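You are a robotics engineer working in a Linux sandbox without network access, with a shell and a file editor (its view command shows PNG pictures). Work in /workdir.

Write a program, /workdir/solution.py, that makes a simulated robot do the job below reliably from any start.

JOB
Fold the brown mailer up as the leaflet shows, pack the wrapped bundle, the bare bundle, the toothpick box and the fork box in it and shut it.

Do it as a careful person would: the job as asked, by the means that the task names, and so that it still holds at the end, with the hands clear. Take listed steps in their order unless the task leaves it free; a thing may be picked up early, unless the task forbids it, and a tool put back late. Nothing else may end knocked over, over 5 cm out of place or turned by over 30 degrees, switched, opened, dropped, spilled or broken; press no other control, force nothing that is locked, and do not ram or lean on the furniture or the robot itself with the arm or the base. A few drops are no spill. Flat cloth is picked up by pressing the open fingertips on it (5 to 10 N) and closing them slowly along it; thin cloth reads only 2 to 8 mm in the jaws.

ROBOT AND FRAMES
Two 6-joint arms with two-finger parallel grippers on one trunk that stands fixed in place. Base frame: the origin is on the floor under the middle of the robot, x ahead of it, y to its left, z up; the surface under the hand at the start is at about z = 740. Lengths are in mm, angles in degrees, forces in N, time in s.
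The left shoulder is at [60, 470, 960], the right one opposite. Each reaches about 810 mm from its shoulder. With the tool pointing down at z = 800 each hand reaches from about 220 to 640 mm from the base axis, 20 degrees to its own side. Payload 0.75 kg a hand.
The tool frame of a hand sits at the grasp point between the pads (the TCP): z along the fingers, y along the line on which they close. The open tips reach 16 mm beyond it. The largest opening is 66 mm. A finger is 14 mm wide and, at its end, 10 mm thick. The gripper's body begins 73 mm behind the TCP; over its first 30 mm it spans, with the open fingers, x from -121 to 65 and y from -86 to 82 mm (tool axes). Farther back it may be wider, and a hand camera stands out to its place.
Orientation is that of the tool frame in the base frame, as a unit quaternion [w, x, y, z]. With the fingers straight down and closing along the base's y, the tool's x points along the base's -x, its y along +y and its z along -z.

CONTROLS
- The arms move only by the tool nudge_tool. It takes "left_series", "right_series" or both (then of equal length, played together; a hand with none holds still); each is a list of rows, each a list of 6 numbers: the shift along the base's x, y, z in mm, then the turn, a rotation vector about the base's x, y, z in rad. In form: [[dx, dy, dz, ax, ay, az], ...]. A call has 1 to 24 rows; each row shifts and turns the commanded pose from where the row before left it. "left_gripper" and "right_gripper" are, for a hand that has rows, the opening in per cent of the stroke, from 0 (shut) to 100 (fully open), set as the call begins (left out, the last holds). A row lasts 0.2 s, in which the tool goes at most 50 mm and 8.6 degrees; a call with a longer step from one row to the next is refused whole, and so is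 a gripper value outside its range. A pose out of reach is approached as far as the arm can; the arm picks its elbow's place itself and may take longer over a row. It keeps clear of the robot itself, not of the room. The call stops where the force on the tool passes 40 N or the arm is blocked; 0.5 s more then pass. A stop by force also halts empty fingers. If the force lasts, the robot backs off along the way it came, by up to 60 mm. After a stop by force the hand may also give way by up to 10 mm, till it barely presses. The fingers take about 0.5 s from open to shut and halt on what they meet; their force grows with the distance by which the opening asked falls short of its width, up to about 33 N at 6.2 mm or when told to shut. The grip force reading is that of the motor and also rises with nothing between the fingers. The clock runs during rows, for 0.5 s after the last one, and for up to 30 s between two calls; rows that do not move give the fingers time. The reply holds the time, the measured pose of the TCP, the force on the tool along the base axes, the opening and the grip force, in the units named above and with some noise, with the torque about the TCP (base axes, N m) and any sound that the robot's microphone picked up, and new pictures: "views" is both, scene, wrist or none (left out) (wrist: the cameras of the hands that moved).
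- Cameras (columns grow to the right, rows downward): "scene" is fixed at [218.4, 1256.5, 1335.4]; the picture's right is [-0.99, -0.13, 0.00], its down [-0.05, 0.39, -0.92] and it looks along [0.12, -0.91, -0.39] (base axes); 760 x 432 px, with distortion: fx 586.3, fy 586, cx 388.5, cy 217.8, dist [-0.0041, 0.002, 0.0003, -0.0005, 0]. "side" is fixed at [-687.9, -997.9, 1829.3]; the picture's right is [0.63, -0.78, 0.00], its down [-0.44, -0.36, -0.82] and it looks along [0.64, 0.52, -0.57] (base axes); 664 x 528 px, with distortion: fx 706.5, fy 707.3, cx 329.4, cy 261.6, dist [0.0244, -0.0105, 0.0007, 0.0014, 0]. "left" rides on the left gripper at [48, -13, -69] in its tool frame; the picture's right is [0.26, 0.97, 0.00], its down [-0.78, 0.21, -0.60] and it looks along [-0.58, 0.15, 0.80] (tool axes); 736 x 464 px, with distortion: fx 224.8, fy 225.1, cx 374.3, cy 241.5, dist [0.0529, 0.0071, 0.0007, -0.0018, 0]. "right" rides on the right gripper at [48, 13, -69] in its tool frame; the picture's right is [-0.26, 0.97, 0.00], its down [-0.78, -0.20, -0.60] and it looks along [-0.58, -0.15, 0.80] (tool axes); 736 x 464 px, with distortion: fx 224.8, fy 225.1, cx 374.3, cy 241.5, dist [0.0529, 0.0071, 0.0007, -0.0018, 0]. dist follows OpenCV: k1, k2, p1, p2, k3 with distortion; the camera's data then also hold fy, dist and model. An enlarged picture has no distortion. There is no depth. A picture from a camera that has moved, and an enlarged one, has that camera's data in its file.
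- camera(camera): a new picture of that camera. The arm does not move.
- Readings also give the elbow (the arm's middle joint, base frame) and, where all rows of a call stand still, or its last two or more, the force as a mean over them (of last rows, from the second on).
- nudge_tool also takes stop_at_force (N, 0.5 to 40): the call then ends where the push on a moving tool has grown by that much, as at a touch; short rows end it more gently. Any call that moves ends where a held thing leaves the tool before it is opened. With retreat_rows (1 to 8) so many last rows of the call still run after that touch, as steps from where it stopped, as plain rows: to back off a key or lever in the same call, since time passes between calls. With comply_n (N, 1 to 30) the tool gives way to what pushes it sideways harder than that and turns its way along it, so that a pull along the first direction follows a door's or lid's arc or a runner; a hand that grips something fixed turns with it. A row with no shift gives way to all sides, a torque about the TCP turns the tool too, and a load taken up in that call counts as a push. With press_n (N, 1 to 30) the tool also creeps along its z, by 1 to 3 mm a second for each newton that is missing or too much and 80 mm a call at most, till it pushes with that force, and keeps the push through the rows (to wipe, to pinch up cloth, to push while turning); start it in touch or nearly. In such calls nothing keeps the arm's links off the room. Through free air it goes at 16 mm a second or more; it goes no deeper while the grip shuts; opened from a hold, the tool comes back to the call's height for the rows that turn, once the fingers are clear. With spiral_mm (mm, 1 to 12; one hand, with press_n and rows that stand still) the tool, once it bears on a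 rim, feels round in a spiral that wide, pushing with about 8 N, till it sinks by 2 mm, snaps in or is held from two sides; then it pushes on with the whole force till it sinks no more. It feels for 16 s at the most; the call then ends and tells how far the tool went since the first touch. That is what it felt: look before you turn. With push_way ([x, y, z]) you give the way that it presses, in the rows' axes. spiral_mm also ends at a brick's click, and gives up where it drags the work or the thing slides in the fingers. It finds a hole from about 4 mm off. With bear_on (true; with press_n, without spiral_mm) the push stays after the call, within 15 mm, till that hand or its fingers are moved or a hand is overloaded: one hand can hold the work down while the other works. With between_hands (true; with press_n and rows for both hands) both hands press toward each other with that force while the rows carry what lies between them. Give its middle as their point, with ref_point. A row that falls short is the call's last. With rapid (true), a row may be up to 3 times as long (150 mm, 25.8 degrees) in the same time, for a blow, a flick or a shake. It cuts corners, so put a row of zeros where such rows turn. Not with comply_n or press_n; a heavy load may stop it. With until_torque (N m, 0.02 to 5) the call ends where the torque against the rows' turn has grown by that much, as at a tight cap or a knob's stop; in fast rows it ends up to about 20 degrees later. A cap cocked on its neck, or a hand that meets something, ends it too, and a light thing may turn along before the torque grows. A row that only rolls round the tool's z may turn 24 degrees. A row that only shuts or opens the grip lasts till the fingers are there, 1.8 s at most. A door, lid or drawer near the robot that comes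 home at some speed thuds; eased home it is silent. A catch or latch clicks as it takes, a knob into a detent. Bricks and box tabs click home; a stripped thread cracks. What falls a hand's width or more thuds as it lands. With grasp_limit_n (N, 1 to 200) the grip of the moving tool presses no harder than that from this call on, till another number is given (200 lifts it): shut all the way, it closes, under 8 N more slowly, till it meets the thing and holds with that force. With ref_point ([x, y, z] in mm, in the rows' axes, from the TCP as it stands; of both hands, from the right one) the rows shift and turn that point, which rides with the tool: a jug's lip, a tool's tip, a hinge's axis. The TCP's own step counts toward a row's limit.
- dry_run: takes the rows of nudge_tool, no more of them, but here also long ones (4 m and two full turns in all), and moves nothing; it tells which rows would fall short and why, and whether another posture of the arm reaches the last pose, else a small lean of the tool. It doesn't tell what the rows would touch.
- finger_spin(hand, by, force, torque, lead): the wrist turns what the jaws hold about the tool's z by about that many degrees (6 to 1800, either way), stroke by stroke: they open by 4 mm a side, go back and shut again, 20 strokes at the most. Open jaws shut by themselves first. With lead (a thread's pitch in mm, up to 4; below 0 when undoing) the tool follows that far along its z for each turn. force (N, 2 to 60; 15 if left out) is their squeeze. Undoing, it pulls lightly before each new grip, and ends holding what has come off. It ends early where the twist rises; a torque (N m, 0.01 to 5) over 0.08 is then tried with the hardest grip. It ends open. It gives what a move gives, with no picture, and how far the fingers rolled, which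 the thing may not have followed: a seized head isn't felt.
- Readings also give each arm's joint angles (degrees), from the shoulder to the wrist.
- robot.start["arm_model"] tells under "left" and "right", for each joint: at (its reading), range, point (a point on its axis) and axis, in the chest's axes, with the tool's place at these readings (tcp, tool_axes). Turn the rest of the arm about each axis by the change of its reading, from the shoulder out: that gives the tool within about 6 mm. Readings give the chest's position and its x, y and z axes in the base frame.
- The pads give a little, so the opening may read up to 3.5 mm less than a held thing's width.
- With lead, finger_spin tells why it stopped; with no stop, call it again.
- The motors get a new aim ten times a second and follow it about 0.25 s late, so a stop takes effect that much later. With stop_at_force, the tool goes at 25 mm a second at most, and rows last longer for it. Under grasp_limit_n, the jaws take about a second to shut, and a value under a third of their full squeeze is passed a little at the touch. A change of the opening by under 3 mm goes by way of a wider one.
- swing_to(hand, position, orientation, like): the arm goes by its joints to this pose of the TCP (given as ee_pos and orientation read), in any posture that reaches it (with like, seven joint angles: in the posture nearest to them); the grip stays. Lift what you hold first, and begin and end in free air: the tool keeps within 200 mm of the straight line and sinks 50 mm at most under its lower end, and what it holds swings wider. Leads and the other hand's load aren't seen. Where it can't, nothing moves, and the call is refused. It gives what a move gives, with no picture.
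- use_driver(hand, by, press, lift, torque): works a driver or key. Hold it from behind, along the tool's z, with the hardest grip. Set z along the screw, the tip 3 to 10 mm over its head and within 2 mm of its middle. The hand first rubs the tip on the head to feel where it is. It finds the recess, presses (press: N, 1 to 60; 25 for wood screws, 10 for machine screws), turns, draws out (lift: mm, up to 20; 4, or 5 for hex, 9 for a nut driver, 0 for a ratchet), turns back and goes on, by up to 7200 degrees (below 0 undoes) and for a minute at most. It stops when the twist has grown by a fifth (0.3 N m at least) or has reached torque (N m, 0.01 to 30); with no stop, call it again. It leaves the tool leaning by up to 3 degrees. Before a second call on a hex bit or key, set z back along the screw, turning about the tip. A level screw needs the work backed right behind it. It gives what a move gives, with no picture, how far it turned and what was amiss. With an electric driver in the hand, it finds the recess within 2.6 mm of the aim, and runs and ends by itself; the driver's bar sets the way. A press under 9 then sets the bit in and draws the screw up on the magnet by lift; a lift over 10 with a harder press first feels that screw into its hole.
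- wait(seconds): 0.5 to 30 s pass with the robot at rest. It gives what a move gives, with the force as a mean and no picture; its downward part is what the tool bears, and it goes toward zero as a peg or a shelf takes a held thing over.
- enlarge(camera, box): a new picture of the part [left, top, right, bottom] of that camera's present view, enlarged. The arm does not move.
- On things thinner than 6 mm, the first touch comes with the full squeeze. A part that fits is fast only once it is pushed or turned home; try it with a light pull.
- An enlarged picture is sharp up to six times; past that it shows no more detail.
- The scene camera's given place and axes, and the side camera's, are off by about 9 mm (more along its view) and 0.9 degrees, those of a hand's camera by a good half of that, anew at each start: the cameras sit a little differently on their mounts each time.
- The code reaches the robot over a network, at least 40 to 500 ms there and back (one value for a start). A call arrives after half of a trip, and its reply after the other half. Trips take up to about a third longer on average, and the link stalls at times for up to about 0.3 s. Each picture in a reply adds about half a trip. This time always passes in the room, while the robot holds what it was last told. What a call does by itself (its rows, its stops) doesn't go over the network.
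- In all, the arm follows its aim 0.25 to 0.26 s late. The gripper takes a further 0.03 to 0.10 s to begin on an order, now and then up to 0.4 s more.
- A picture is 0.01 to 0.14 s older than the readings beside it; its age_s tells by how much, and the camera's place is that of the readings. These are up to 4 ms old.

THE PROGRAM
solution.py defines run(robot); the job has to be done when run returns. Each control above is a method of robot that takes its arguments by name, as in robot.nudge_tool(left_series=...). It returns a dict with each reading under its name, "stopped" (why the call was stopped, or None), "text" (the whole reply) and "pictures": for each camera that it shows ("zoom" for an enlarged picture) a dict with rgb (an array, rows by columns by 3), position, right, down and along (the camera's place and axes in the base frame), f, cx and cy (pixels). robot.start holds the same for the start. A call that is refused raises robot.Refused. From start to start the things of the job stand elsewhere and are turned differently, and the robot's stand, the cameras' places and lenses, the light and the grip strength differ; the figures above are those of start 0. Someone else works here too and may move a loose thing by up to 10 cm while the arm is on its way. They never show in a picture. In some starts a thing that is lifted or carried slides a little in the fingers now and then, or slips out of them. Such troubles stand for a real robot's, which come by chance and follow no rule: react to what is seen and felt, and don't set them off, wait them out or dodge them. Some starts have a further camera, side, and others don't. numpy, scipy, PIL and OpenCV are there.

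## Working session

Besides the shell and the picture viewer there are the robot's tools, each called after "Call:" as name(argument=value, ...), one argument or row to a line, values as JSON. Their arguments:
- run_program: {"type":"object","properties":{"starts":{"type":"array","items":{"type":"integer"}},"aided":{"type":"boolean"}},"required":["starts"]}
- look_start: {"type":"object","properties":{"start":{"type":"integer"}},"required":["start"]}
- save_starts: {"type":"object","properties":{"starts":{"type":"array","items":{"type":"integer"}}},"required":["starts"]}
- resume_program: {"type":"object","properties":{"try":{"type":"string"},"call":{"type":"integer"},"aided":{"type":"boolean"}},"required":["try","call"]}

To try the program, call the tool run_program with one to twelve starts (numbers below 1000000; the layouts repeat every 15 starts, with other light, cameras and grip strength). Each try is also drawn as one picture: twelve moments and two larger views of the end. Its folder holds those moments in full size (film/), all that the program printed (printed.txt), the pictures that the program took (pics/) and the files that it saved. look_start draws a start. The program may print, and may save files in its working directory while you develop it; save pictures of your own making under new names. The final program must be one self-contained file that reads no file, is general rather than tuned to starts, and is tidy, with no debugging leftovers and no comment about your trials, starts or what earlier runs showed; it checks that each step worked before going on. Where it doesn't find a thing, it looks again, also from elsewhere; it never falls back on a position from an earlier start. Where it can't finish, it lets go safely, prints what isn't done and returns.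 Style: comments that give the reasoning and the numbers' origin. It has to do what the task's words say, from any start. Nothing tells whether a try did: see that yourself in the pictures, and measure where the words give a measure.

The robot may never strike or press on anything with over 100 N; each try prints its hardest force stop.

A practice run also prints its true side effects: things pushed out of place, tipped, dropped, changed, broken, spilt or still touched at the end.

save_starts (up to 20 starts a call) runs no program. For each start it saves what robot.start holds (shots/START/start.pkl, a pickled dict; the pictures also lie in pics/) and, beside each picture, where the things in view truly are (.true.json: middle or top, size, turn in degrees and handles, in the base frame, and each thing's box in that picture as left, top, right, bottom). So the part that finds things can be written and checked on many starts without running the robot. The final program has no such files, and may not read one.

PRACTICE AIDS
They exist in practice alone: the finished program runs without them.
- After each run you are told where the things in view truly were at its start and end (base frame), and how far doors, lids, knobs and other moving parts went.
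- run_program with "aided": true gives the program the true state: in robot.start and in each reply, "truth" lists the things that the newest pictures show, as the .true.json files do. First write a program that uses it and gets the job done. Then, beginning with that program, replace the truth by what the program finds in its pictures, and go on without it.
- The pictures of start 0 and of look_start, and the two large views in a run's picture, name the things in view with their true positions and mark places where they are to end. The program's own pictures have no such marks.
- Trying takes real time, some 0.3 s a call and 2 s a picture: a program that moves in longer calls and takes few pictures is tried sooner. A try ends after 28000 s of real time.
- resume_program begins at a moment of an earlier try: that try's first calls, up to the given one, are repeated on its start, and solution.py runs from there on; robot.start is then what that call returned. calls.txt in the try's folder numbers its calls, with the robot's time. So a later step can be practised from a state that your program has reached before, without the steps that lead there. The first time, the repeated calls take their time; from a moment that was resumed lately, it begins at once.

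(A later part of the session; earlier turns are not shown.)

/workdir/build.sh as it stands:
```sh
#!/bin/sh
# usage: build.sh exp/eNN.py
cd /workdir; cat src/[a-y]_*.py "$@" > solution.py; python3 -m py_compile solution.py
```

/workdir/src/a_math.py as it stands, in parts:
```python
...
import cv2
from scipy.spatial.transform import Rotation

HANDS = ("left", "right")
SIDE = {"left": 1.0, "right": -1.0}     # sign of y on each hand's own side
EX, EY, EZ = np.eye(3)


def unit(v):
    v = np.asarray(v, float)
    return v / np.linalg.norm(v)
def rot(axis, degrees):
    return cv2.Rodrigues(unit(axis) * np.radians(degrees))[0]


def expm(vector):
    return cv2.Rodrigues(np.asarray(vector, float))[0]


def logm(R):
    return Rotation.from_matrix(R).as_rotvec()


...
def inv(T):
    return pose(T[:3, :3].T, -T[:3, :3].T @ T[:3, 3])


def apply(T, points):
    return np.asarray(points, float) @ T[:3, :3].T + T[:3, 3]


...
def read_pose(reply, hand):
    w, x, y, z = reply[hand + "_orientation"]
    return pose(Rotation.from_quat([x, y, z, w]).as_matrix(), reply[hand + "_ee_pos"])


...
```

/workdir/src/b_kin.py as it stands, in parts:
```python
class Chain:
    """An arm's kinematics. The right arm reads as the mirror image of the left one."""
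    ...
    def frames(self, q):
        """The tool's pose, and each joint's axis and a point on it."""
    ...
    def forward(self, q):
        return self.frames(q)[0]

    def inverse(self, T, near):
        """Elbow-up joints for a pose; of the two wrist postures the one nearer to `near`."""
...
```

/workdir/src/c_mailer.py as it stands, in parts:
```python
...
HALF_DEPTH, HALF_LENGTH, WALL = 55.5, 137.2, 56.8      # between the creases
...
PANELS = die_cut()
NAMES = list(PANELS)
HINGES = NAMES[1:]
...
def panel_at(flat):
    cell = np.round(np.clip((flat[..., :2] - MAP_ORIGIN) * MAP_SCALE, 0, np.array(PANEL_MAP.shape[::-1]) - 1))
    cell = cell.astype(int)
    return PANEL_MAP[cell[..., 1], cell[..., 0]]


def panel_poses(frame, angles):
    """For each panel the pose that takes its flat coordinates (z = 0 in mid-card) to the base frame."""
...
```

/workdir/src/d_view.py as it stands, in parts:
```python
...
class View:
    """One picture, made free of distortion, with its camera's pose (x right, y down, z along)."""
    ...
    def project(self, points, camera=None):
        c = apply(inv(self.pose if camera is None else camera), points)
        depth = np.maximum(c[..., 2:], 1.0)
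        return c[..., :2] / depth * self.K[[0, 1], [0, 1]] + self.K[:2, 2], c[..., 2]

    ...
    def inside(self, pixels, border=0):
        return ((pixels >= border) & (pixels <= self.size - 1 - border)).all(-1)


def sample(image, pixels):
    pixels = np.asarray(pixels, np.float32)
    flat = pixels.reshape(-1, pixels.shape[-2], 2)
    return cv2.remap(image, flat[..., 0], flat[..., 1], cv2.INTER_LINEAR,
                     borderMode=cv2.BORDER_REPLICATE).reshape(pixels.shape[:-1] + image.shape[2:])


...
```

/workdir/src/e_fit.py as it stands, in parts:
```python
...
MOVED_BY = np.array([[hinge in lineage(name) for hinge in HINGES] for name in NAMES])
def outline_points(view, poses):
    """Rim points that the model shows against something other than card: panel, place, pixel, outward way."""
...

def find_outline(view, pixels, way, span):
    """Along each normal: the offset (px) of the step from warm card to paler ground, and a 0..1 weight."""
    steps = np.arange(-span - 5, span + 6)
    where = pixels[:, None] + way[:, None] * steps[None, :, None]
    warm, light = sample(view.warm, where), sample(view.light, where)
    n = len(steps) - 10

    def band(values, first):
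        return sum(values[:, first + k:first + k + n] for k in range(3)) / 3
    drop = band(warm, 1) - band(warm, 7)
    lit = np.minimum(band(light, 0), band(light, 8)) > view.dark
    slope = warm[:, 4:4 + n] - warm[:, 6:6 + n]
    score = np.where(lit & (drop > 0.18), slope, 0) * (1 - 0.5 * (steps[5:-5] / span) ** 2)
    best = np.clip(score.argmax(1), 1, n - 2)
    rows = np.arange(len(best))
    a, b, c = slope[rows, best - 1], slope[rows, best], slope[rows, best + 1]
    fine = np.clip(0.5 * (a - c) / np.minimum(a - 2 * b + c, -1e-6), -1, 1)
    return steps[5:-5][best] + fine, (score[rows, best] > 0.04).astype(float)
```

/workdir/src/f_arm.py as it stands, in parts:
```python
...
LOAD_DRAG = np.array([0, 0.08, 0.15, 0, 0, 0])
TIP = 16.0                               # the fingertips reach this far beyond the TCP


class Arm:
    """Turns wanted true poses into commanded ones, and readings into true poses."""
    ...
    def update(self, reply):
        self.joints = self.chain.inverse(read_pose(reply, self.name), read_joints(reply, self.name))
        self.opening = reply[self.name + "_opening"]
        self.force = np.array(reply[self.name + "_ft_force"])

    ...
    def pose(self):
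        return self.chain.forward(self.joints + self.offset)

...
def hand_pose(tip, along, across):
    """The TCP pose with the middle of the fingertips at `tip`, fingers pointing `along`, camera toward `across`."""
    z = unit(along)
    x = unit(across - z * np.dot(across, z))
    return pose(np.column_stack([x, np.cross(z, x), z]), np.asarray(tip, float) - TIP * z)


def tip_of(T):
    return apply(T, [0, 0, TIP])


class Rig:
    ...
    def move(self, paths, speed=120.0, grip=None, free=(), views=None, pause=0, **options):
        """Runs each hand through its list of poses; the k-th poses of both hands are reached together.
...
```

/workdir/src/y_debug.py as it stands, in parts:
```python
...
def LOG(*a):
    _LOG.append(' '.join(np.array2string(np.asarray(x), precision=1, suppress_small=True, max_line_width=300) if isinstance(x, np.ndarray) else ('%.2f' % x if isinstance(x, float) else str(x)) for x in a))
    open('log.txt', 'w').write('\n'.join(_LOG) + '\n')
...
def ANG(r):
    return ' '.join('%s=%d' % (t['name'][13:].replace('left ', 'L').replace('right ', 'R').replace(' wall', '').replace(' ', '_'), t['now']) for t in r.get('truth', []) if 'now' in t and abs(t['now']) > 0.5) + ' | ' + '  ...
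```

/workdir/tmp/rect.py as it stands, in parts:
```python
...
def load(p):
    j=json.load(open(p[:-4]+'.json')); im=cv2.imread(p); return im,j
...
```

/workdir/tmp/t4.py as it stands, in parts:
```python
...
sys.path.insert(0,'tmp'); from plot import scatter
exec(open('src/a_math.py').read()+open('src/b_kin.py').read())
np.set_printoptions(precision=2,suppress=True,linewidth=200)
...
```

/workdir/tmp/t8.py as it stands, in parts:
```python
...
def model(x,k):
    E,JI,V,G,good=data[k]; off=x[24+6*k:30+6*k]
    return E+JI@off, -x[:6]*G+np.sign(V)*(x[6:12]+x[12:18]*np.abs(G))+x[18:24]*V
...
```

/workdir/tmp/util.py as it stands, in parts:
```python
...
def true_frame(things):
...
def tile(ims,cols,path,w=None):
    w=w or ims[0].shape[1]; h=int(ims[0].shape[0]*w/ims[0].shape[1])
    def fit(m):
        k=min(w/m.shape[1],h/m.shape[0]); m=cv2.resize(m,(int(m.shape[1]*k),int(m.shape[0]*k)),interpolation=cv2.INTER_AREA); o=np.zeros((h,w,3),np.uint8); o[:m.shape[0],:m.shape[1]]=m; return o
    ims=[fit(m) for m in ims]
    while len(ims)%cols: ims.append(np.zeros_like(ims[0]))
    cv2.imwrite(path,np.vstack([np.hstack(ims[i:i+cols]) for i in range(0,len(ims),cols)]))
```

View /workdir/tmp/p.png

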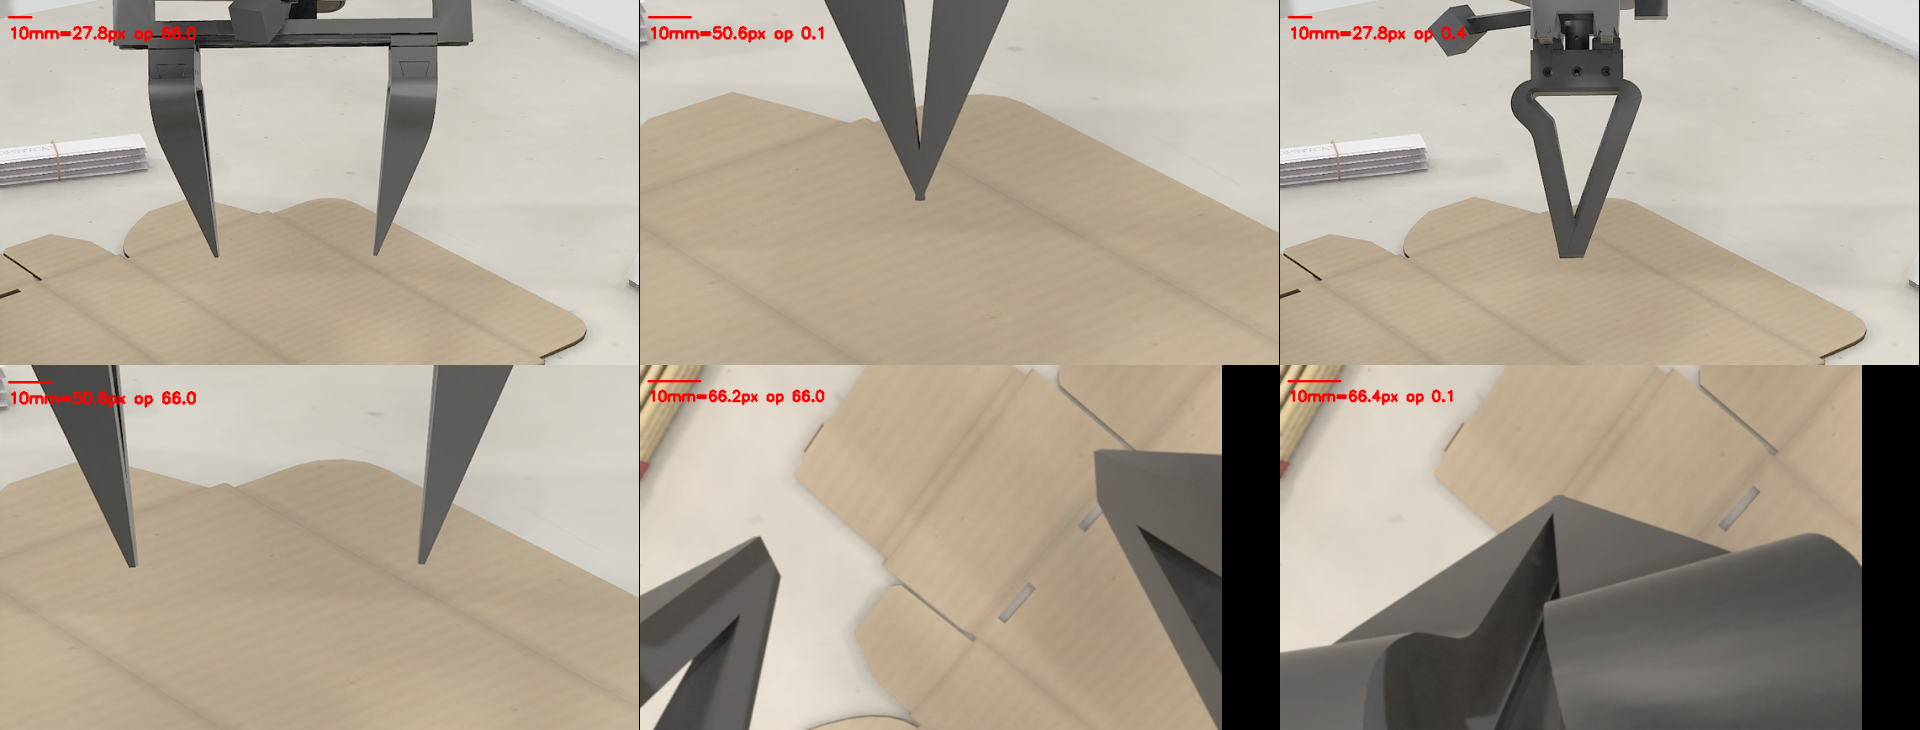

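```bash
cd /workdir
cat > tmp/t9.py <<'E'
exec(open('tmp/util.py').read())
from scipy.optimize import least_squares
# fit finger lines from many pictures
def lines(g,op):
    x0,x1,t,ax,ay,bx,by=g
    P=[];D=[];O=[]
    for s in (1,-1):
        for u in np.arange(3,36,3.):
            P.append([x0+ax*u,s*(op/2+t+ay*u),16-u]); D.append([ax,s*ay,-1]); O.append([1,s*.3,.3])
            P.append([x1-bx*u,s*(op/2+by*u),16-u]); D.append([-bx,s*by,-1]); O.append([-1,-s,0])
        for u in (.25,.5,.75):
            P.append([x0+(x1-x0)*u,s*op/2,16]); D.append([1,0,0]); O.append([0,-s,1])
    return np.array(P),np.array(D,float),np.array(O,float)
def meas(v,M,g,op,span):
    P,D,O=lines(g,op); uv,_=v.project(P,M); d=v.project(P+D*.5,M)[0]-uv; n=np.c_[d[:,1],-d[:,0]]; n/=np.linalg.norm(n,axis=1,keepdims=True)
    n*=np.sign(((v.project(P+O*.5,M)[0]-uv)*n).sum(1))[:,None]
    st=np.arange(-span-3,span+4); pr=sample(v.rgb.astype(np.float32).mean(2),uv[:,None]+n[:,None]*st[None,:,None])
    sl=pr[:,4:-2]-pr[:,2:-4]; ok=(pr[:,6:]>1.7*pr[:,:-6])&(pr[:,6:]>75); sc=sl*ok; b=np.clip(sc.argmax(1),1,sl.shape[1]-2); r=np.arange(len(b))
    a_,b_,c_=sl[r,b-1],sl[r,b],sl[r,b+1]; off=st[3:-3][b]+np.clip(.5*(a_-c_)/np.minimum(a_-2*b_+c_,-1e-6),-1,1)
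    return uv+n*off[:,None],n,sc[r,b]>15
V=[]
for i in range(15):
    d=pickle.load(open(f'shots/{i}/start.pkl','rb'))
    for h in HANDS:
        v=View(d['pictures'][h]); V.append((v,inv(read_pose(d,h))@v.given,66.,i,h))
for h in HANDS: print(np.mean([m[:3,3] for v,m,o,i,hh in V if hh==h],0),np.std([m[:3,3] for v,m,o,i,hh in V if hh==h],0))
g=np.array([5,-5,1.8,.21,.445,.35,.096]); g0=g.copy(); X=np.zeros((len(V),6))
MM=lambda M,x:M@pose(expm(np.radians(x[3:])),x[:3])
for it,span in enumerate((22,14,8,4,3,3)):
    ms=[meas(v,MM(M,x),g,op,span) for (v,M,op,_,_),x in zip(V,X)]
    def r1(k,x,g):
        v,M,op,_,_=V[k]; t,n,ok=ms[k]; return np.r_[((v.project(lines(g,op)[0],MM(M,x))[0]-t)*n).sum(1)*ok/max(.5,span/6),x/[3,3,5,.35,.35,.35]]
    if it<2:
        for k in range(len(V)): X[k]=least_squares(lambda x:r1(k,x,g),X[k],loss='cauchy').x
    else:
        from scipy.sparse import lil_matrix
        m=len(r1(0,X[0],g)); S=lil_matrix((m*len(V)+7,7+6*len(V))); S[:,:7]=1
        for k in range(len(V)): S[k*m:(k+1)*m,7+6*k:13+6*k]=1
        o=least_squares(lambda z:np.r_[np.concatenate([r1(k,z[7+6*k:13+6*k],z[:7]) for k in range(len(V))]),(z[:7]-g0)/[1,1,.5,.03,.03,.03,.03]],np.r_[g,X.ravel()],loss='soft_l1',jac_sparsity=S,max_nfev=25,x_scale='jac')
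        g=o.x[:7]; X=o.x[7:].reshape(-1,6); print(np.round(g,3).tolist(),np.median(np.abs(o.fun[o.fun!=0])))
print(X.mean(0),X.std(0)); print(X[0::2].mean(0),X[1::2].mean(0))
for k in (16,17,4,5,10,11): print(V[k][3:],X[k])
ims=[]
for k in (0,5,16,29):
    v,M,op,_,_=V[k]; im=cv2.resize(v.rgb[150:330,230:510,::-1],None,fx=2.5,fy=2.5)
    for u in v.project(lines(g,op)[0],MM(M,X[k]))[0]: cv2.circle(im,tuple(np.round((u-[230,150]+.5)*2.5-.5).astype(int)),1,(0,255,0),-1)
    ims.append(im)
tile(ims,2,'tmp/p.png',560)
E
python3 tmp/t9.py
```

```text
[ 47.67 -12.54 -69.94] [0.5  0.54 0.12]
[ 47.87  12.76 -69.97] [0.3  0.32 0.23]
[7.344, -2.475, 2.115, 0.195, 0.449, 0.36, 0.099] 0.0679716886006086
[7.32, -2.431, 2.241, 0.198, 0.439, 0.361, 0.099] 0.10004065682873185
[7.305, -2.419, 2.303, 0.2, 0.434, 0.361, 0.099] 0.12494155783939781
[7.302, -2.418, 2.309, 0.2, 0.434, 0.361, 0.099] 0.12520401970869569
[ 1.35  0.87  0.47 -0.03  0.02  0.01] [2.63 3.15 5.56 0.24 0.2  0.27]
[ 1.3   0.35  0.45 -0.02  0.05 -0.1 ] [ 1.4   1.4   0.48 -0.04 -0.01  0.12]
(8, 'left') [-0.35 -0.86 -1.32 -0.14  0.32 -0.17]
(8, 'right') [ 0.55  6.08 -4.04  0.04 -0.24 -0.09]
(2, 'left') [ 4.14  5.07 -9.16  0.21 -0.1  -0.17]
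(2, 'right') [ 2.61  2.54 -6.36 -0.35  0.09  0.48]
(5, 'left') [-1.53  1.85  6.24  0.02 -0.02 -0.05]
(5, 'right') [ 1.94 -0.5  -6.64  0.11 -0.    0.2 ]
```

View /workdir/tmp/p.png

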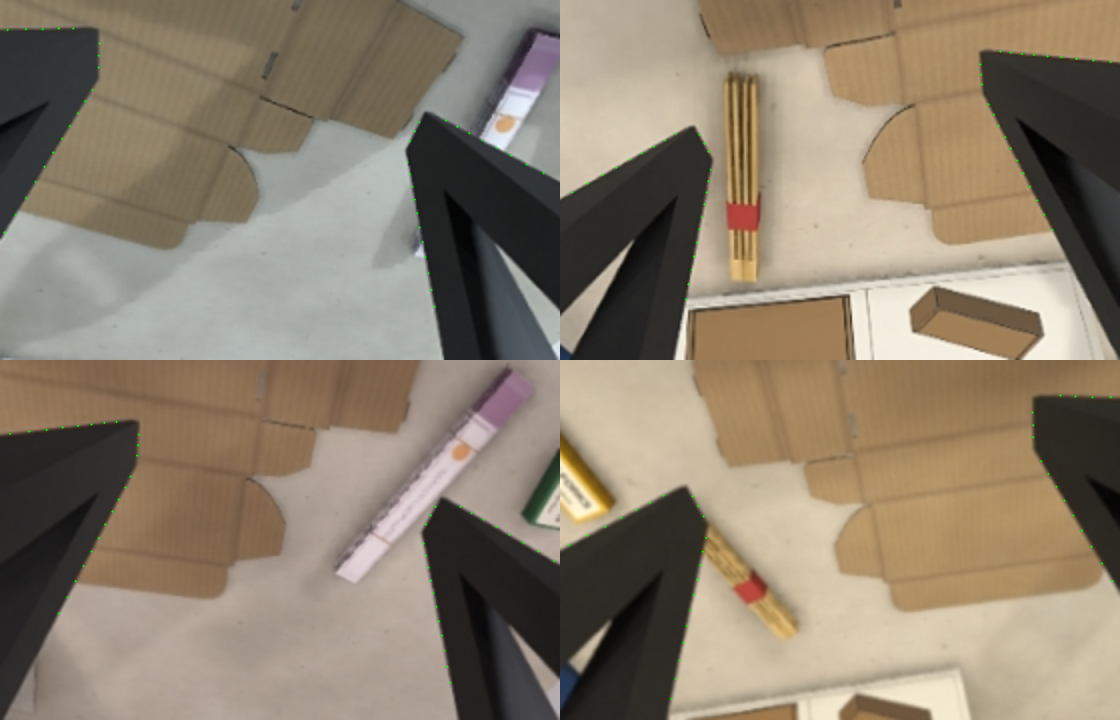

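```bash
cd /workdir; python3 - <<'E'
import re
p='src/f_arm.py'; s=open(p).read()
s=s.replace('''TIP = 16.0                               # the fingertips reach this far beyond the TCP
''','')
s=s.replace("np.asarray(tip, float) - TIP * z)","np.asarray(tip, float) - TIP[0] * x - TIP[2] * z)").replace("apply(T, [0, 0, TIP])","apply(T, TIP)")
open(p,'w').write(s)
p='src/a_math.py'; s=open(p).read()
s=s.replace("EX, EY, EZ = np.eye(3)\n","EX, EY, EZ = np.eye(3)\nTABLE = 740.0\nOPEN = 66.0                             # the widest opening\nTIP = np.array([3.4, 0.0, 16.0])        # between the fingers' ends (tool frame), from the hand cameras' pictures\n")
s=s.replace("from scipy.spatial","from scipy.optimize import least_squares\nfrom scipy.spatial")
s+='''

def twist(x):
    """The pose of a small shift (mm) and turn (rad)."""
    return pose(expm(x[3:6]), x[:3])


def untwist(T):
    return np.concatenate([T[:3, 3], logm(T[:3, :3])])


def on_table(x, y, yaw):
    return pose(rot(EZ, yaw), (x, y, TABLE))


def yaw_of(T):
    return np.degrees(np.arctan2(T[1, 0], T[0, 0]))


def spread(mm, degrees):
    """Six standard deviations, for a shift and a turn."""
    return np.concatenate([np.broadcast_to(mm, 3), np.radians(np.broadcast_to(degrees, 3))])


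class Trouble(Exception):
    """A step did not work and could not be put right."""
'''
open(p,'w').write(s)
E
cat >> src/e_fit.py <<'E'


def pull_of(view, points, way):
    """Pixels gained along `way` per mm that each point moves, in the camera's axes; and the points in those axes."""
    c = apply(inv(view.pose), points)
    return np.column_stack([way, -(way * c[:, :2]).sum(1) / c[:, 2]]) * view.K[0, 0] / c[:, 2:], c


class Fit:
    """Fits the mailer's frame, its creases and the cameras' poses to the edges in some pictures.

    Each unknown is tied to its first value by a standard deviation; a crease without one stays as given.
    """

    def __init__(self, views, frame, angles, frame_sd, angle_sd, camera_sd, spans):
        self.views, self.frame, self.angles = views, frame, dict(angles)
        first = [frame, np.array([angles.get(name, 0.0) for name in HINGES])] + [view.pose for view in views]
        sd = np.concatenate([frame_sd, [angle_sd.get(name, 0) for name in HINGES], *camera_sd])
        stiffness = 1 / np.maximum(sd, 1e-5) ** 2
        for span in spans:
            found = [self.measure(view, span) for view in views]
            for _ in range(3):
                J, miss, weight = self.linearise(found, span)
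                now = np.array([self.angles.get(name, 0.0) for name in HINGES])
                drift = np.concatenate([untwist(inv(first[0]) @ self.frame), now - first[1]]
                                       + [untwist(inv(T) @ view.pose) for T, view in zip(first[2:], views)])
                # Wide searches find many wrong edges, so they count for less against the first values.
                self.evidence = J.T @ (J * weight[:, None])
                tie = stiffness * max(1.0, span / 3) ** 2
                step = np.linalg.solve(self.evidence + np.diag(tie), J.T @ (weight * miss) - tie * drift)
                self.frame = self.frame @ twist(step[:6])
                self.angles = dict(zip(HINGES, now + step[6:6 + len(HINGES)]))
                for k, view in enumerate(views):
                    view.pose = view.pose @ twist(step[6 + len(HINGES) + 6 * k:])
        self.doubt = dict(zip(HINGES, np.sqrt(np.diag(np.linalg.inv(self.evidence + np.diag(stiffness))))[6:]))
        self.panel = np.concatenate([f[0] for f in found])
        self.matched = weight > 0.4
        self.share = self.matched.mean() if len(weight) else 0.0

    def measure(self, view, span):
        poses = panel_poses(self.frame, self.angles)
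        panel, points, pixels, way = outline_points(view, poses)
        offset, weight = find_outline(view, pixels, way, span)
        seen = weight >= 0
        T = np.array([inv(poses[name]) for name in NAMES])[panel]
        flat = np.einsum("nij,nj->ni", T[:, :3, :3], points) + T[:, :3, 3]
        return panel[seen], flat[seen], (pixels + way * offset[:, None])[seen], way[seen], weight[seen]

    def linearise(self, found, span):
        poses = panel_poses(self.frame, self.angles)
        stack = np.array([poses[name] for name in NAMES])
        pivots = np.array([apply(poses[name], [*PANELS[name][1], 0]) for name in HINGES])
        axes = np.array([poses[name][:3, :3] @ np.cross([*PANELS[name][2], 0], EZ) for name in HINGES])
        blocks, misses, weights = [], [], []
        for k, (view, (panel, flat, target, way, weight)) in enumerate(zip(self.views, found)):
            points = np.einsum("nij,nj->ni", stack[panel, :3, :3], flat) + stack[panel, :3, 3]
            miss = ((target - view.project(points)[0]) * way).sum(1)
            pull, c = pull_of(view, points, way)
            world = pull @ view.pose[:3, :3].T
            J = np.zeros((len(panel), 6 + len(HINGES) + 6 * len(self.views)))
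            J[:, :3] = world @ self.frame[:3, :3]
            J[:, 3:6] = np.cross(points - self.frame[:3, 3], world) @ self.frame[:3, :3]
            lever = np.cross(points[:, None] - pivots, world[:, None])
            J[:, 6:6 + len(HINGES)] = np.radians((lever * axes).sum(2)) * MOVED_BY[panel]
            J[:, 6 + len(HINGES) + 6 * k:][:, :6] = np.column_stack([-pull, -np.cross(c, pull)])
            blocks.append(J)
            misses.append(miss)
            weights.append(weight / (1 + (miss / (0.3 * span)) ** 2) ** 2)
        return np.concatenate(blocks), np.concatenate(misses), np.concatenate(weights)


def table_warmth(view):
    """How warm the bare table looks in this camera. Card lies 0.4 above it, and nothing large lies below."""
    grid = np.stack(np.meshgrid(np.arange(270, 640, 8.0), np.arange(-450, 500, 8.0), [TABLE]), -1).reshape(-1, 3)
    pixels, depth = view.project(grid)
    pixels = pixels[view.inside(pixels) & (depth > 20)]
    if len(pixels) < 50:
        raise Trouble("a picture does not show the table")
    warm = sample(view.warm, pixels)[sample(view.light, pixels) > view.dark + 0.3]
    low = np.percentile(warm, 15)
    return np.median(warm[warm < low + 0.18])


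def find_blank(view):
    """The flat blank's rough frame, as seen from the view's pose, and the share of the picture that agrees."""
    cell, corner = 5.0, np.array([-50.0, -550.0])
    grid = np.stack(np.meshgrid(corner[0] + cell * np.arange(200), corner[1] + cell * np.arange(220), [TABLE]), -1)[:, :, 0]
    pixels, depth = view.project(grid)
    warm = sample(view.warm, pixels) - table_warmth(view)
    seen = view.inside(pixels) & (depth > 20) & (sample(view.light, pixels) > view.dark)
    card = (np.where((warm > 0.22) & (warm < 0.65), 1, -1) * seen).astype(np.float32)
    around = np.stack(np.meshgrid(*[cell * np.arange(-62, 63)] * 2), -1)
    best = (-np.inf,)
    for yaw in np.arange(-45.0, 46, 3):
        shape = (panel_at(around @ rot(EZ, yaw)[:2, :2]) >= 0).astype(np.uint8)
        template = (2.0 * shape - cv2.dilate(shape, np.ones((11, 11), np.uint8))).astype(np.float32)
        _, score, _, at = cv2.minMaxLoc(cv2.matchTemplate(card, template, cv2.TM_CCORR))
        if score > best[0]:
            shown = (np.abs(template) * seen[at[1]:at[1] + 125, at[0]:at[0] + 125]).sum()
            best = (score, on_table(*(corner + cell * (np.array(at) + 62)), yaw), score / max(shown, 2000))
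    return best[1], best[2]


def finger_edges():
    """Points on the outline of the open fingers' ends (tool frame), the outline's way there, and the way out."""
    rows = []
    for s in (1, -1):
        for u in np.arange(3.0, 36, 3):
            rows.append([(8.3 + 0.2 * u, s * (OPEN / 2 + 2.3 + 0.434 * u), 16 - u), (0.2, s * 0.434, -1), (1, s * 0.3, 0.3)])
            rows.append([(-1.5 - 0.361 * u, s * (OPEN / 2 + 0.099 * u), 16 - u), (-0.361, s * 0.099, -1), (-1, -s, 0)])
        rows += [[(x, s * OPEN / 2, 16), (1, 0, 0), (0, -s, 1)] for x in (1.0, 3.4, 5.8)]
    return np.array(rows).transpose(1, 0, 2)


MOUNT_SD = spread((3, 3, 6), 0.35)       # the task's "good half" of 9 mm and 0.9 degrees, most along the view


def fit_mount(views, given):
    """Where a hand camera sits in the tool frame, from its open black fingers; also that fit's information."""
    points, along, outward = finger_edges()
    view, x = views[0], np.zeros(6)
    grey = np.median([v.rgb.astype(np.float32).mean(2) for v in views], 0).astype(np.float32)
    for span in (26, 16, 8, 4, 3):
        mount = given @ twist(x)
        pixels = view.project(points, mount)[0]
        way = (view.project(points + along, mount)[0] - pixels)[:, ::-1] * [1, -1]
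        way *= (np.sign(((view.project(points + outward, mount)[0] - pixels) * way).sum(1)) / np.hypot(*way.T))[:, None]
        steps = np.arange(-span - 3, span + 4)
        profile = sample(grey, pixels[:, None] + way[:, None] * steps[None, :, None])
        slope = profile[:, 4:-2] - profile[:, 2:-4]
        offset, height = peak(slope * (profile[:, 6:] > 1.6 * profile[:, :-6]), slope)
        target, seen = pixels + way * (offset - span)[:, None], height > 12

        def misses(x):
            miss = ((view.project(points, given @ twist(x))[0] - target) * way).sum(1)
            return np.concatenate([miss * seen / max(0.7, span / 6), x / MOUNT_SD])
        result = least_squares(misses, x, loss="cauchy", x_scale=MOUNT_SD)
        x = result.x
    if (seen & (np.abs(result.fun[:-6]) < 1.5)).mean() < 0.6:
        raise Trouble("a hand camera does not show its fingertips")
    return given @ twist(x), result.jac.T @ result.jac
E
python3 - <<'E'
p='/workdir/src/e_fit.py'; s=open(p).read()
a=s.index("    best = np.clip(score.argmax(1)"); b=s.index("def pull_of")
s=s[:a]+'''    offset, height = peak(score, slope)
    hidden = ~lit[:, max(0, span - 3):span + 4].any(1) & (height <= 0.04)
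    return offset - span, np.where(hidden, -1.0, height > 0.04)


'''+s[b:]
s=s.replace("def find_outline",'''def peak(score, curve):
    """Per row: where the score is highest, refined by a parabola through the curve, and that score."""
    best = np.clip(score.argmax(1), 1, score.shape[1] - 2)
    rows = np.arange(len(best))
    a, b, c = curve[rows, best - 1], curve[rows, best], curve[rows, best + 1]
    return best + np.clip(0.5 * (a - c) / np.minimum(a - 2 * b + c, -1e-6), -1, 1), score[rows, best]


def find_outline''')
open(p,'w').write(s)
p='/workdir/src/d_view.py'; s=open(p).read()
s=s.replace('''    flat = pixels.reshape''','''    if not pixels.size:
        return np.zeros(pixels.shape[:-1] + image.shape[2:], image.dtype)
    flat = pixels.reshape''')
open(p,'w').write(s)
E
cat > src/g_calib.py <<'E'


# ---------------------------------------------------------------------------
# Calibration: the flat blank is a target of known shape for the hand cameras
# ---------------------------------------------------------------------------
OFFSET_SD = np.array([1.0, 1.5, 1.5, 2.5, 2.5, 2.5])      # degrees; together the task's 2 to 6
STILL = spread(0, 0)


def sight_blank(view):
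    """A camera's pose in the flat blank's frame and the information on it, or None if the blank is not clear."""
    frame, agreement = find_blank(view)
    if agreement < 0.5:
        return None
    fit = Fit([view], frame, {}, STILL, {}, [spread(20, 4)], (20, 14, 10, 6, 4, 3, 3))
    if fit.matched.sum() < 60 or fit.share < 0.6:
        return None
    return inv(frame) @ view.pose, fit.evidence[-6:, -6:]


def calibrate(arms, sightings, mounts, frames):
    """Sets the arms' joint offsets and camera mounts; returns the blank's frames.

    A sighting is (hand, joint readings, number of the blank's frame, camera pose in it, information).
    """
    # The joints' play lets a camera lie about 0.7 mm and 0.12 degrees off any rigid model.
    play = np.diag(spread(0.7, 0.12) ** 2)
    roots = [np.linalg.cholesky(np.linalg.inv(np.linalg.inv(s[4] + 1e-4 * np.linalg.inv(play)) + play)).T for s in sightings]

    def unpack(x):
        hands = {hand: (x[12 * k:][:6], mounts[hand][0] @ twist(x[12 * k + 6:])) for k, hand in enumerate(HANDS)}
        return hands, [frame @ twist([*x[24 + 3 * k:][:2], 0, 0, 0, x[26 + 3 * k]]) for k, frame in enumerate(frames)]

    def misses(x):
        hands, placed = unpack(x)
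        out = [root @ untwist(inv(placed[k] @ seen) @ arms[hand].chain.forward(q + hands[hand][0]) @ hands[hand][1])
               for root, (hand, q, k, seen, _) in zip(roots, sightings)]
        for k, hand in enumerate(HANDS):
            out += [x[12 * k:][:6] / OFFSET_SD, np.linalg.cholesky(mounts[hand][1]).T @ x[12 * k + 6:][:6]]
        return np.concatenate(out)
    result = least_squares(misses, np.zeros(24 + 3 * len(frames)), loss="soft_l1", f_scale=2.0, x_scale="jac")
    hands, placed = unpack(result.x)
    for hand in HANDS:
        arms[hand].offset, arms[hand].mount = hands[hand]
    return placed, np.linalg.norm(result.fun[:6 * len(sightings)].reshape(-1, 6), axis=1)
E
cat > tmp/t10.py <<'E'
exec(open('tmp/util.py').read())
for i in range(15):
    d=pickle.load(open(f'shots/{i}/start.pkl','rb')); th=[t for f in glob.glob(f'shots/{i}/pics/*.true.json') for t in json.load(open(f))['things']]; F=true_frame(th)
    o=[]
    for c in ('scene','left','right'):
        v=View(d['pictures'][c]); t=time.time(); f,a=find_blank(v); s=sight_blank(v); o+=[c,(f[:2,3]-F[:2,3]).round(0),round(yaw_of(f)-yaw_of(F)),'%.2f'%a,None if s is None else (F@s[0]-v.given)[:3,3].round(0)]
    print(i,*o,'%.1f'%(time.time()-t))
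for st in (8,2,5):
    s,log=pickle.load(open(f'runs/005_start{st}/log.pkl','rb')); F=true_frame(s['truth'])
    arms={h:Arm(s,h) for h in HANDS}; S=[];mounts={}
    for h in HANDS:
        vs=[]
        for p,r in log:
            if h in r.get('pictures',{}):
                v=View(r['pictures'][h]); vs.append(v); z=sight_blank(v); arms[h].update(r)
                if z is not None: S.append((h,arms[h].joints,0,*z))
        mounts[h]=fit_mount(vs[:5],arms[h].given_mount)
    t=time.time(); fr,e=calibrate(arms,S,mounts,[F]); print(st,len(S),'t',time.time()-t,untwist(inv(F)@fr[0]),np.sort(e)[[len(e)//2,-3,-2,-1]])
    full={h:(arms[h].offset,arms[h].mount) for h in HANDS}
    for h in HANDS: print('  ',arms[h].offset,untwist(inv(mounts[h][0])@arms[h].mount)*[1,1,1,57,57,57])
    for sub in range(3):
        S2=[z for h in HANDS for z in [y for y in S if y[0]==h][sub*6:sub*6+5]]
        fr2,e=calibrate(arms,S2,mounts,[F])
        o=[]
        for h in HANDS:
            for P in ([0,SIDE[h]*250,0],[-110,SIDE[h]*60,0],[150,SIDE[h]*130,100]):
                T=fr[0]@hand_pose(P,[0,0,-1],np.array([-1,SIDE[h],0.])); c=arms[h].chain; q=c.inverse(T,arms[h].aim)-full[h][0]
                o.append((tip_of(inv(fr2[0])@c.forward(q+arms[h].offset))-P).round(1))
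        print('   sub',*o)
E
python3 tmp/t10.py
```

```text
0 scene [2. 6.] 0 0.88 [-5. 36. 15.] left [-18.  -4.] 0 0.92 [-4. -0. -8.] right [-8.  6.] 3 0.89 [-5.  8. -3.] 0.4
1 scene [ 4. 45.] 0 0.82 [0. 7. 3.] left [ 4. 10.] 0 0.94 [-4.  1.  4.] right [ 9. -5.] -6 0.94 [ 1. -4.  1.] 0.4
2 scene [-10.  -6.] -1 0.93 [ 4. 12. -4.] left [10.  9.] -1 0.88 [-5.  4. 12.] right [-15. -16.] 2 0.87 [-8.  9.  4.] 0.3
3 scene [20. 32.] 2 0.84 [-16.  17.  10.] left [-5. 22.] -1 0.89 [-14.  -0.   0.] right [ 5. -8.] -1 0.96 [-5.  6. -0.] 0.5
4 scene [11. 18.] 0 0.95 [-2. -5.  5.] left [6. 3.] 0 0.92 [ 2.  6. -2.] right [ 26. -22.] 0 0.88 [-1. -2. -2.] 0.5
5 scene [5. 4.] 0 0.95 [-7. -8. 15.] left [5. 4.] 0 0.94 [ 2.  1. -5.] right [-5. 14.] 3 0.91 [-5.  6.  1.] 0.3
6 scene [20. -5.] 1 0.95 [3. 9. 4.] left [ 10. -10.] -2 0.91 [-13.  -1.  -7.] right [ -0. -10.] -2 0.93 [-0. -1. -4.] 0.4
7 scene [16. 59.] -1 0.82 [ -5.  -3. -16.] left [-9.  9.] -4 0.92 [-9. -2.  5.] right [-14. -41.] 5 0.81 [-10.   5.  14.] 0.4
8 scene [13. 25.] 1 0.89 [  1.  -3. -12.] left [18.  5.] -2 0.91 [-5.  1.  3.] right [-12. -25.] 1 0.87 [-10.   5.   7.] 0.4
9 scene [ -0. -23.] -2 0.93 [-8.  8. -0.] left [ -0. -18.] 1 0.90 [-4.  0. -1.] right [ -0. -13.] -2 0.94 [-8. -2. -5.] 0.4
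10 scene [ 11. -15.] -1 0.94 [-8.  4.  2.] left [-9. -0.] -1 0.94 [ 2.  3. -8.] right [  6. -20.] 2 0.90 [-0.  6. -1.] 0.5
11 scene [-0. 33.] 1 0.85 [-3.  6. -5.] left [ 15. -17.] 1 0.89 [-0.  3. -4.] right [-10.   8.] -2 0.94 [-5.  4. -9.] 0.4
12 scene [ 0. 33.] 0 0.85 [-12.  -1.   2.] left [10.  3.] 0 0.93 [-4. -0.  4.] right [-15.  13.] 0 0.94 [-2.  8. -2.] 0.3
13 scene [ 13. -11.] -1 0.95 [-9. 11. 11.] left [-17.  -1.] -1 0.93 [-3. -6. -2.] right [ -7. -16.] 2 0.91 [ 3. -0.  4.] 0.4
14 scene [-5. -4.] 0 0.95 [-2.  2. -5.] left [-15.   1.] 0 0.94 [-1. -4. -6.] right [ 5. -9.] 0 0.90 [ 0. -0. -6.] 0.3
8 39 t 4.965273857116699 [6.28 2.38 0.   0.   0.   0.02] [3.09 4.85 5.33 5.4 ]
   [-1.97 -0.04 -0.25  3.1   0.95  1.37] [-0.58 -0.49  0.3  -0.25  0.32  0.  ]
   [ 0.49 -0.46  0.4   0.63 -3.66 -0.26] [ 0.19 -0.28  0.09 -0.15 -0.09  0.02]
   sub [-0.8 -0.2 -0.3] [ 0.5 -1.4 -0.3] [ 0.2  1.4 -0.3] [ 0.9  0.  -0.4] [-0.5 -0.3 -0.5] [-14.1  -7.6  -2.9]
   sub [ 0.6  0.3 -1.1] [-2.1  0.6 -1.4] [-0.8  0.6 -1.2] [-1.1 -0.3  0.7] [1.5 0.4 0.7] [-11.3  -8.5  -1.5]
   sub [ 0.3 -0.3  0.1] [ 1.6 -0.8  0.1] [1.1 0.2 0. ] [ 0.1 -0.6 -0.7] [-0.8 -0.4 -0.7] [-14.3  -8.4  -3.3]
2 42 t 5.188333988189697 [4.52 2.37 0.   0.   0.   0.01] [1.5  2.65 2.8  3.28]
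   [-1.48 -0.28  0.3   2.5  -0.32  0.85] [ 0.61  0.06  0.14  0.06 -0.31 -0.04]
   [ 0.56  0.29 -0.47 -0.33 -1.75  0.45] [-0.08 -0.42  0.17 -0.23  0.07  0.07]
   sub [ 0.1 -0.2  0. ] [-0.2 -0.4  0. ] [-13.2   7.3  -2.3] [ 0.   0.  -0.1] [ 0.2  0.  -0.2] [ 0.3  0.2 -0.2]
   sub [-0.2  0.6 -0.5] [-0.3  0.3 -0.5] [-13.3   8.3  -3. ] [-0.2  0.1  0.2] [0.2 0.2 0.2] [0.5 0.5 0.2]
   sub [ 0.2 -0.4 -0.4] [-0.2 -0.3 -0.4] [-13.    6.9  -2.8] [0.  0.3 0. ] [0.1 0.4 0. ] [0.1 0.1 0. ]
5 42 t 4.415217876434326 [-1.8 -3.3  0.   0.   0.  -0. ] [2.81 4.26 5.03 5.44]
   [ 0.15  0.17 -0.28  0.71  0.23 -0.61] [-0.38 -0.13  0.27 -0.    0.23  0.03]
   [ 0.2   0.07  0.07 -1.5   1.2   2.85] [ 0.17 -0.2   0.14 -0.1  -0.06  0.05]
   sub [-0.  -0.4  0.2] [-0.3 -0.9  0.3] [-0.2 -0.2  0.4] [-0.   0.2 -0.1] [-0.2  0.1 -0.1] [-6.2 -4.6 -1.4]
   sub [-0.6  0.8 -0.8] [-0.1  0.3 -0.9] [-0.4  1.5 -1.1] [0.1 0.3 0.4] [-0.3  0.2  0.5] [-6.3 -4.4 -0.7]
   sub [ 0.2 -0.2 -0.2] [ 0.4 -0.8 -0.2] [ 0.3  0.3 -0.2] [ 0.2 -0.3 -0.7] [-0.1 -0.  -0.8] [-6.5 -6.  -2.2]
```

```bash
cd /workdir; cat > src/h_job.py <<'E'


class Cell(Rig):
    """The arms together with what is known of the cameras and the mailer."""

    def __init__(self, robot):
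        super().__init__(robot)
        self.frame = None                # the mailer's pose
        self.angles = {name: 0.0 for name in HINGES}
        self.scene = None                # the scene camera's true pose

    def at(self, hand, tip, along=(0, 0, -1), across=(-1, 0, 0)):
        """A hand's pose, given in the mailer's frame as for the left hand and mirrored for the right one."""
        mirror = np.array([1, SIDE[hand], 1])
        return self.frame @ hand_pose(mirror * tip, mirror * along, mirror * across)

    def hand_view(self, hand, picture):
        view = View(picture)
        view.pose = self.arms[hand].pose @ self.arms[hand].mount
        return view

    def survey(self):
        """Finds the blank and calibrates both arms and the scene camera on it."""
        start = self.robot.start
        self.frame = find_blank(View(start["pictures"]["left"]))[0]
        stations = (((-30, 170, 190), (0, 0, -1), (-1, 0.6, 0)), ((-70, 140, 120), (0.35, -0.2, -1), (-1, 0.1, 0)),
                    ((10, 200, 120), (0, -0.5, -1), (-0.2, 1, 0)), ((-70, 200, 90), (0.1, -0.4, -1), (-0.8, 0.8, 0)),
                    ((-40, 130, 110), (-0.1, 0, -1), (-1, -0.3, 0)))
        sightings, views = [], {hand: [] for hand in HANDS}
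        for station in stations:
            reply = self.move({hand: self.at(hand, *station) for hand in HANDS}, free=HANDS, views="wrist", pause=1)
            for hand in HANDS:
                view = self.hand_view(hand, reply["pictures"][hand])
                views[hand].append(view)
                seen = sight_blank(view)
                if seen:
                    sightings.append((hand, self.arms[hand].joints, 0, *seen))
        mounts = {hand: fit_mount(views[hand], self.arms[hand].given_mount) for hand in HANDS}
        (self.frame,), misses = calibrate(self.arms, sightings, mounts, [self.frame])
        view = View(self.robot.camera(camera="scene")["pictures"]["scene"])
        self.scene = self.frame @ sight_blank(view)[0]
        self.scene_K = view.K
        LOG("survey", len(sightings), misses, self.frame[:2, 3], yaw_of(self.frame), *[self.arms[h].offset for h in HANDS])
E
cat >> src/y_debug.py <<'E'
class Counting:
    def __init__(self, robot, n=0):
        self._r, self.n, self.start, self.Refused = robot, n, robot.start, robot.Refused
    def __getattr__(self, name):
        f = getattr(self._r, name)
        def g(**k):
            self.n += 1
            return f(**k)
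        return g
def SAVE(job, name):
    r, rep = job.robot, job.reply
    job.robot = None; job.reply = {k: v for k, v in rep.items() if k != 'pictures'}
    d = dict(job.__dict__); d['arms'] = {h: dict(a.__dict__, chain=a.chain.__dict__) for h, a in job.arms.items()}
    pickle.dump((r.n, d), open('ck_%s.pkl' % name, 'wb'))
    job.robot, job.reply = r, rep
    LOG('CHECKPOINT', name, 'call', r.n, 'real %.0f' % (time.time() - _T0))
def LOAD(cls, robot, path):
    n, d = pickle.load(open(path, 'rb'))
    job = cls.__new__(cls); job.__dict__.update(d); job.robot = Counting(robot, n); job.arms = {}
    for h, a in d['arms'].items():
        arm = Arm.__new__(Arm); arm.__dict__.update(a); arm.chain = Chain.__new__(Chain); arm.chain.__dict__.update(a['chain']); job.arms[h] = arm
    return job
_SN = [0]
def SNAP(job, tag, centre=(0, 0, 40), width=420, cam='scene'):
    c = apply(inv(job.scene), apply(job.frame, centre)); uv = c[:2] / c[2] * job.scene_K[0, 0] + job.scene_K[:2, 2]; w = width / c[2] * job.scene_K[0, 0]
    x0 = np.clip(uv[0] - w / 2, 0, 760 - w); y0 = np.clip(uv[1] - w * 0.284, 0, 432 - w * .568)
    r = job.robot.enlarge(camera='scene', box=[int(x0), int(y0), int(x0 + w), int(y0 + w * 0.568)])
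    im = np.ascontiguousarray(r['pictures']['zoom']['rgb'][..., ::-1]).copy(); _SN[0] += 1
    cv2.putText(im, '%d %s' % (_SN[0], tag), (5, 24), 0, 0.8, (0, 0, 255), 2); cv2.imwrite('snap_%02d.jpg' % _SN[0], im)
    LOG('SNAP', _SN[0], tag, ANG(r))
    return r
E
cat > tmp/snaps.py <<'E'
import sys,glob,cv2,numpy as np
d=sorted(glob.glob('/workdir/runs/%s*'%sys.argv[1]))[-1]; fs=sorted(glob.glob(d+'/snap_*.jpg'))
cols=int(sys.argv[3]) if len(sys.argv)>3 else 3
if len(sys.argv)>2 and sys.argv[2]!='all': fs=[d+'/snap_%02d.jpg'%int(i) for i in sys.argv[2].split(',')]
w=min(760,1500//cols); h=int(w*.571)
ims=[cv2.resize(cv2.imread(f),(w,h),interpolation=cv2.INTER_AREA) for f in fs]
while len(ims)%cols: ims.append(np.zeros_like(ims[0]))
cv2.imwrite('/workdir/tmp/p.png',np.vstack([np.hstack(ims[i:i+cols]) for i in range(0,len(ims),cols)]))
E
cat > exp/e03.py <<'E'


def run(robot):
    j=Cell(Counting(robot)); j.survey(); SAVE(j,'survey')
    lean=lambda d:(0,-np.sin(np.radians(d)),-np.cos(np.radians(d)))
    hold=lambda z:j.at('left',(0,30,z),(0.1,-0.25,-1),(-1,0,0))
    P=lambda y,z,d=25:j.at('right',(0,y,z),lean(d),(-1,0,0))
    j.move({'left':hold(25),'right':P(268,25)},grip={'left':0,'right':0},free=HANDS)
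    j.move({'left':hold(8),'right':P(268,5)},speed=40,free=HANDS)
    j.move({'left':hold(-5),'right':P(268,-3)},speed=30)
    SNAP(j,'down',(0,-250,10),170)
    j.move({'right':P(251,-3)},speed=20)
    SNAP(j,'butt',(0,-250,10),170)
    def arc(a,r): return P(HALF_LENGTH+r*np.cos(np.radians(a)),1.5+r*np.sin(np.radians(a)))
    j.move({'right':[arc(a,112) for a in (2,4,6,8)]},speed=20)
    SNAP(j,'8',(0,-250,10),170)
    j.move({'right':[arc(a,r) for a,r in ((12,108),(16,104),(20,100))]},speed=30)
    SNAP(j,'20',(0,-200,30),300)
    j.move({'right':[arc(a,r) for a,r in ((20,80),(22,50),(35,45),(45,45))]},speed=40)
    SNAP(j,'45',(0,-170,40),350)
    j.move({'right':P(200,20)},speed=40)
    SNAP(j,'back',(0,-170,40),350)
    j.move({'right':[arc(a,45) for a in (45,60,75,90)]},speed=40)
    SNAP(j,'90',(0,-170,40),350)
    j.move({'right':P(200,40)},speed=40)
    SNAP(j,'back',(0,-170,40),350)
    robot.wait(seconds=20)
    SNAP(j,'wait',(0,-170,40),350)
E
./build.sh exp/e03.py
```

```text
(no output)
```

Call:
run_program(
  starts=[4],
  aided=true,
)

```text
start 4: the program ran to its end; ended at 64 s after 26 calls; force stops 1, the hardest at 42 N; side effects: sample box is still touched; picture: runs/007_start4/film.png
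truly, at the start (base frame, mm): brown mailer middle [379.0, 57.0, 741.0], turned -99.0 degrees; wrapped bundle middle [453.0, 365.0, 750.0], turned -85.0 degrees; brown mailer inside top [383.0, 56.0, 743.0], turned -99.0 degrees; bare bundle middle [526.0, -305.0, 750.0], turned -96.0 degrees; toothpick box middle [355.0, 471.0, 750.0], turned -35.0 degrees; fork box middle [414.0, -402.0, 750.0], turned -6.0 degrees; brown mailer right wall top middle [347.0, -138.0, 741.0], turned to 0.0 degrees (shut 90.0, open 0.0); brown mailer right inner wall middle [342.0, -169.0, 741.0], turned to 0.0 degrees (shut 90.0, open 0.0); brown mailer right outer wall middle [352.0, -107.0, 741.0], turned to 0.0 degrees (shut 90.0, open 0.0); brown mailer left front ear middle [323.0, 226.0, 741.0], turned to -0.0 degrees (shut 90.0, open 0.0); brown mailer left outer wall middle [406.0, 221.0, 741.0], turned to 0.0 degrees (shut 90.0, open 0.0); brown mailer right front ear middle [272.0, -86.0, 741.0], turned to -0.0 degrees (shut 90.0, open 0.0); brown mailer left wall top middle [411.0, 252.0, 741.0], turned to 0.0 degrees (shut 90.0, open 0.0); brown mailer left inner wall middle [416.0, 283.0, 741.0], turned to 0.0 degrees (shut 90.0, open 0.0); brown mailer right back ear middle [435.0, -113.0, 741.0], turned to 0.0 degrees (shut 90.0, open 0.0); brown mailer left back ear middle [486.0, 200.0, 741.0], turned to 0.0 degrees (shut 90.0, open 0.0)
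truly, at the end (base frame, mm): brown mailer middle [380.0, 56.0, 741.0], turned -99.0 degrees; wrapped bundle middle [453.0, 365.0, 750.0], turned -85.0 degrees; brown mailer inside top [384.0, 55.0, 743.0], turned -99.0 degrees; bare bundle middle [526.0, -305.0, 750.0], turned -96.0 degrees; toothpick box middle [355.0, 471.0, 750.0], turned -35.0 degrees; fork box middle [414.0, -402.0, 750.0], turned -6.0 degrees; brown mailer right wall top middle [348.0, -140.0, 741.0], turned to -0.0 degrees (shut 90.0, open 0.0); brown mailer right inner wall middle [343.0, -170.0, 741.0], turned to -0.0 degrees (shut 90.0, open 0.0); brown mailer right outer wall middle [353.0, -108.0, 741.0], turned to 0.0 degrees (shut 90.0, open 0.0); brown mailer back wall middle [463.0, 42.0, 742.0], turned to 0.0 degrees (shut 90.0, open 0.0); brown mailer front wall middle [297.0, 69.0, 742.0], turned to 0.0 degrees (shut 90.0, open 0.0); brown mailer right back ear middle [436.0, -114.0, 742.0], turned to 0.0 degrees (shut 90.0, open 0.0); brown mailer right front ear middle [273.0, -87.0, 742.0], turned to -0.0 degrees (shut 90.0, open 0.0); brown mailer left outer wall middle [407.0, 220.0, 741.0], turned to 0.0 degrees (shut 90.0, open 0.0); brown mailer left back ear middle [487.0, 199.0, 742.0], turned to 0.0 degrees (shut 90.0, open 0.0); brown mailer left front ear middle [324.0, 225.0, 742.0], turned to -0.0 degrees (shut 90.0, open 0.0)
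truly, parts that move: brown mailer right wall top turns from 90 (shut) to 0 (open) degrees: 0 at the start, 0 to 0 on the way, -0 at the end; brown mailer right inner wall turns from 90 (shut) to 0 (open) degrees: 0 at the start, 0 to 0 on the way, -0 at the end; brown mailer right outer wall turns from 90 (shut) to 0 (open) degrees: 0 at the start, 0 to 0 on the way, 0 at the end; brown mailer left front ear turns from 90 (shut) to 0 (open) degrees: -0 at the start, -0 to -0 on the way, -0 at the end; brown mailer left outer wall turns from 90 (shut) to 0 (open) degrees: 0 at the start, 0 to 0 on the way, 0 at the end; brown mailer right front ear turns from 90 (shut) to 0 (open) degrees: -0 at the start, -0 to -0 on the way, -0 at the end; brown mailer left wall top turns from 90 (shut) to 0 (open) degrees: 0 at the start, 0 to 0 on the way, 0 at the end; brown mailer left inner wall turns from 90 (shut) to 0 (open) degrees: 0 at the start, 0 to 0 on the way, 0 at the end
```

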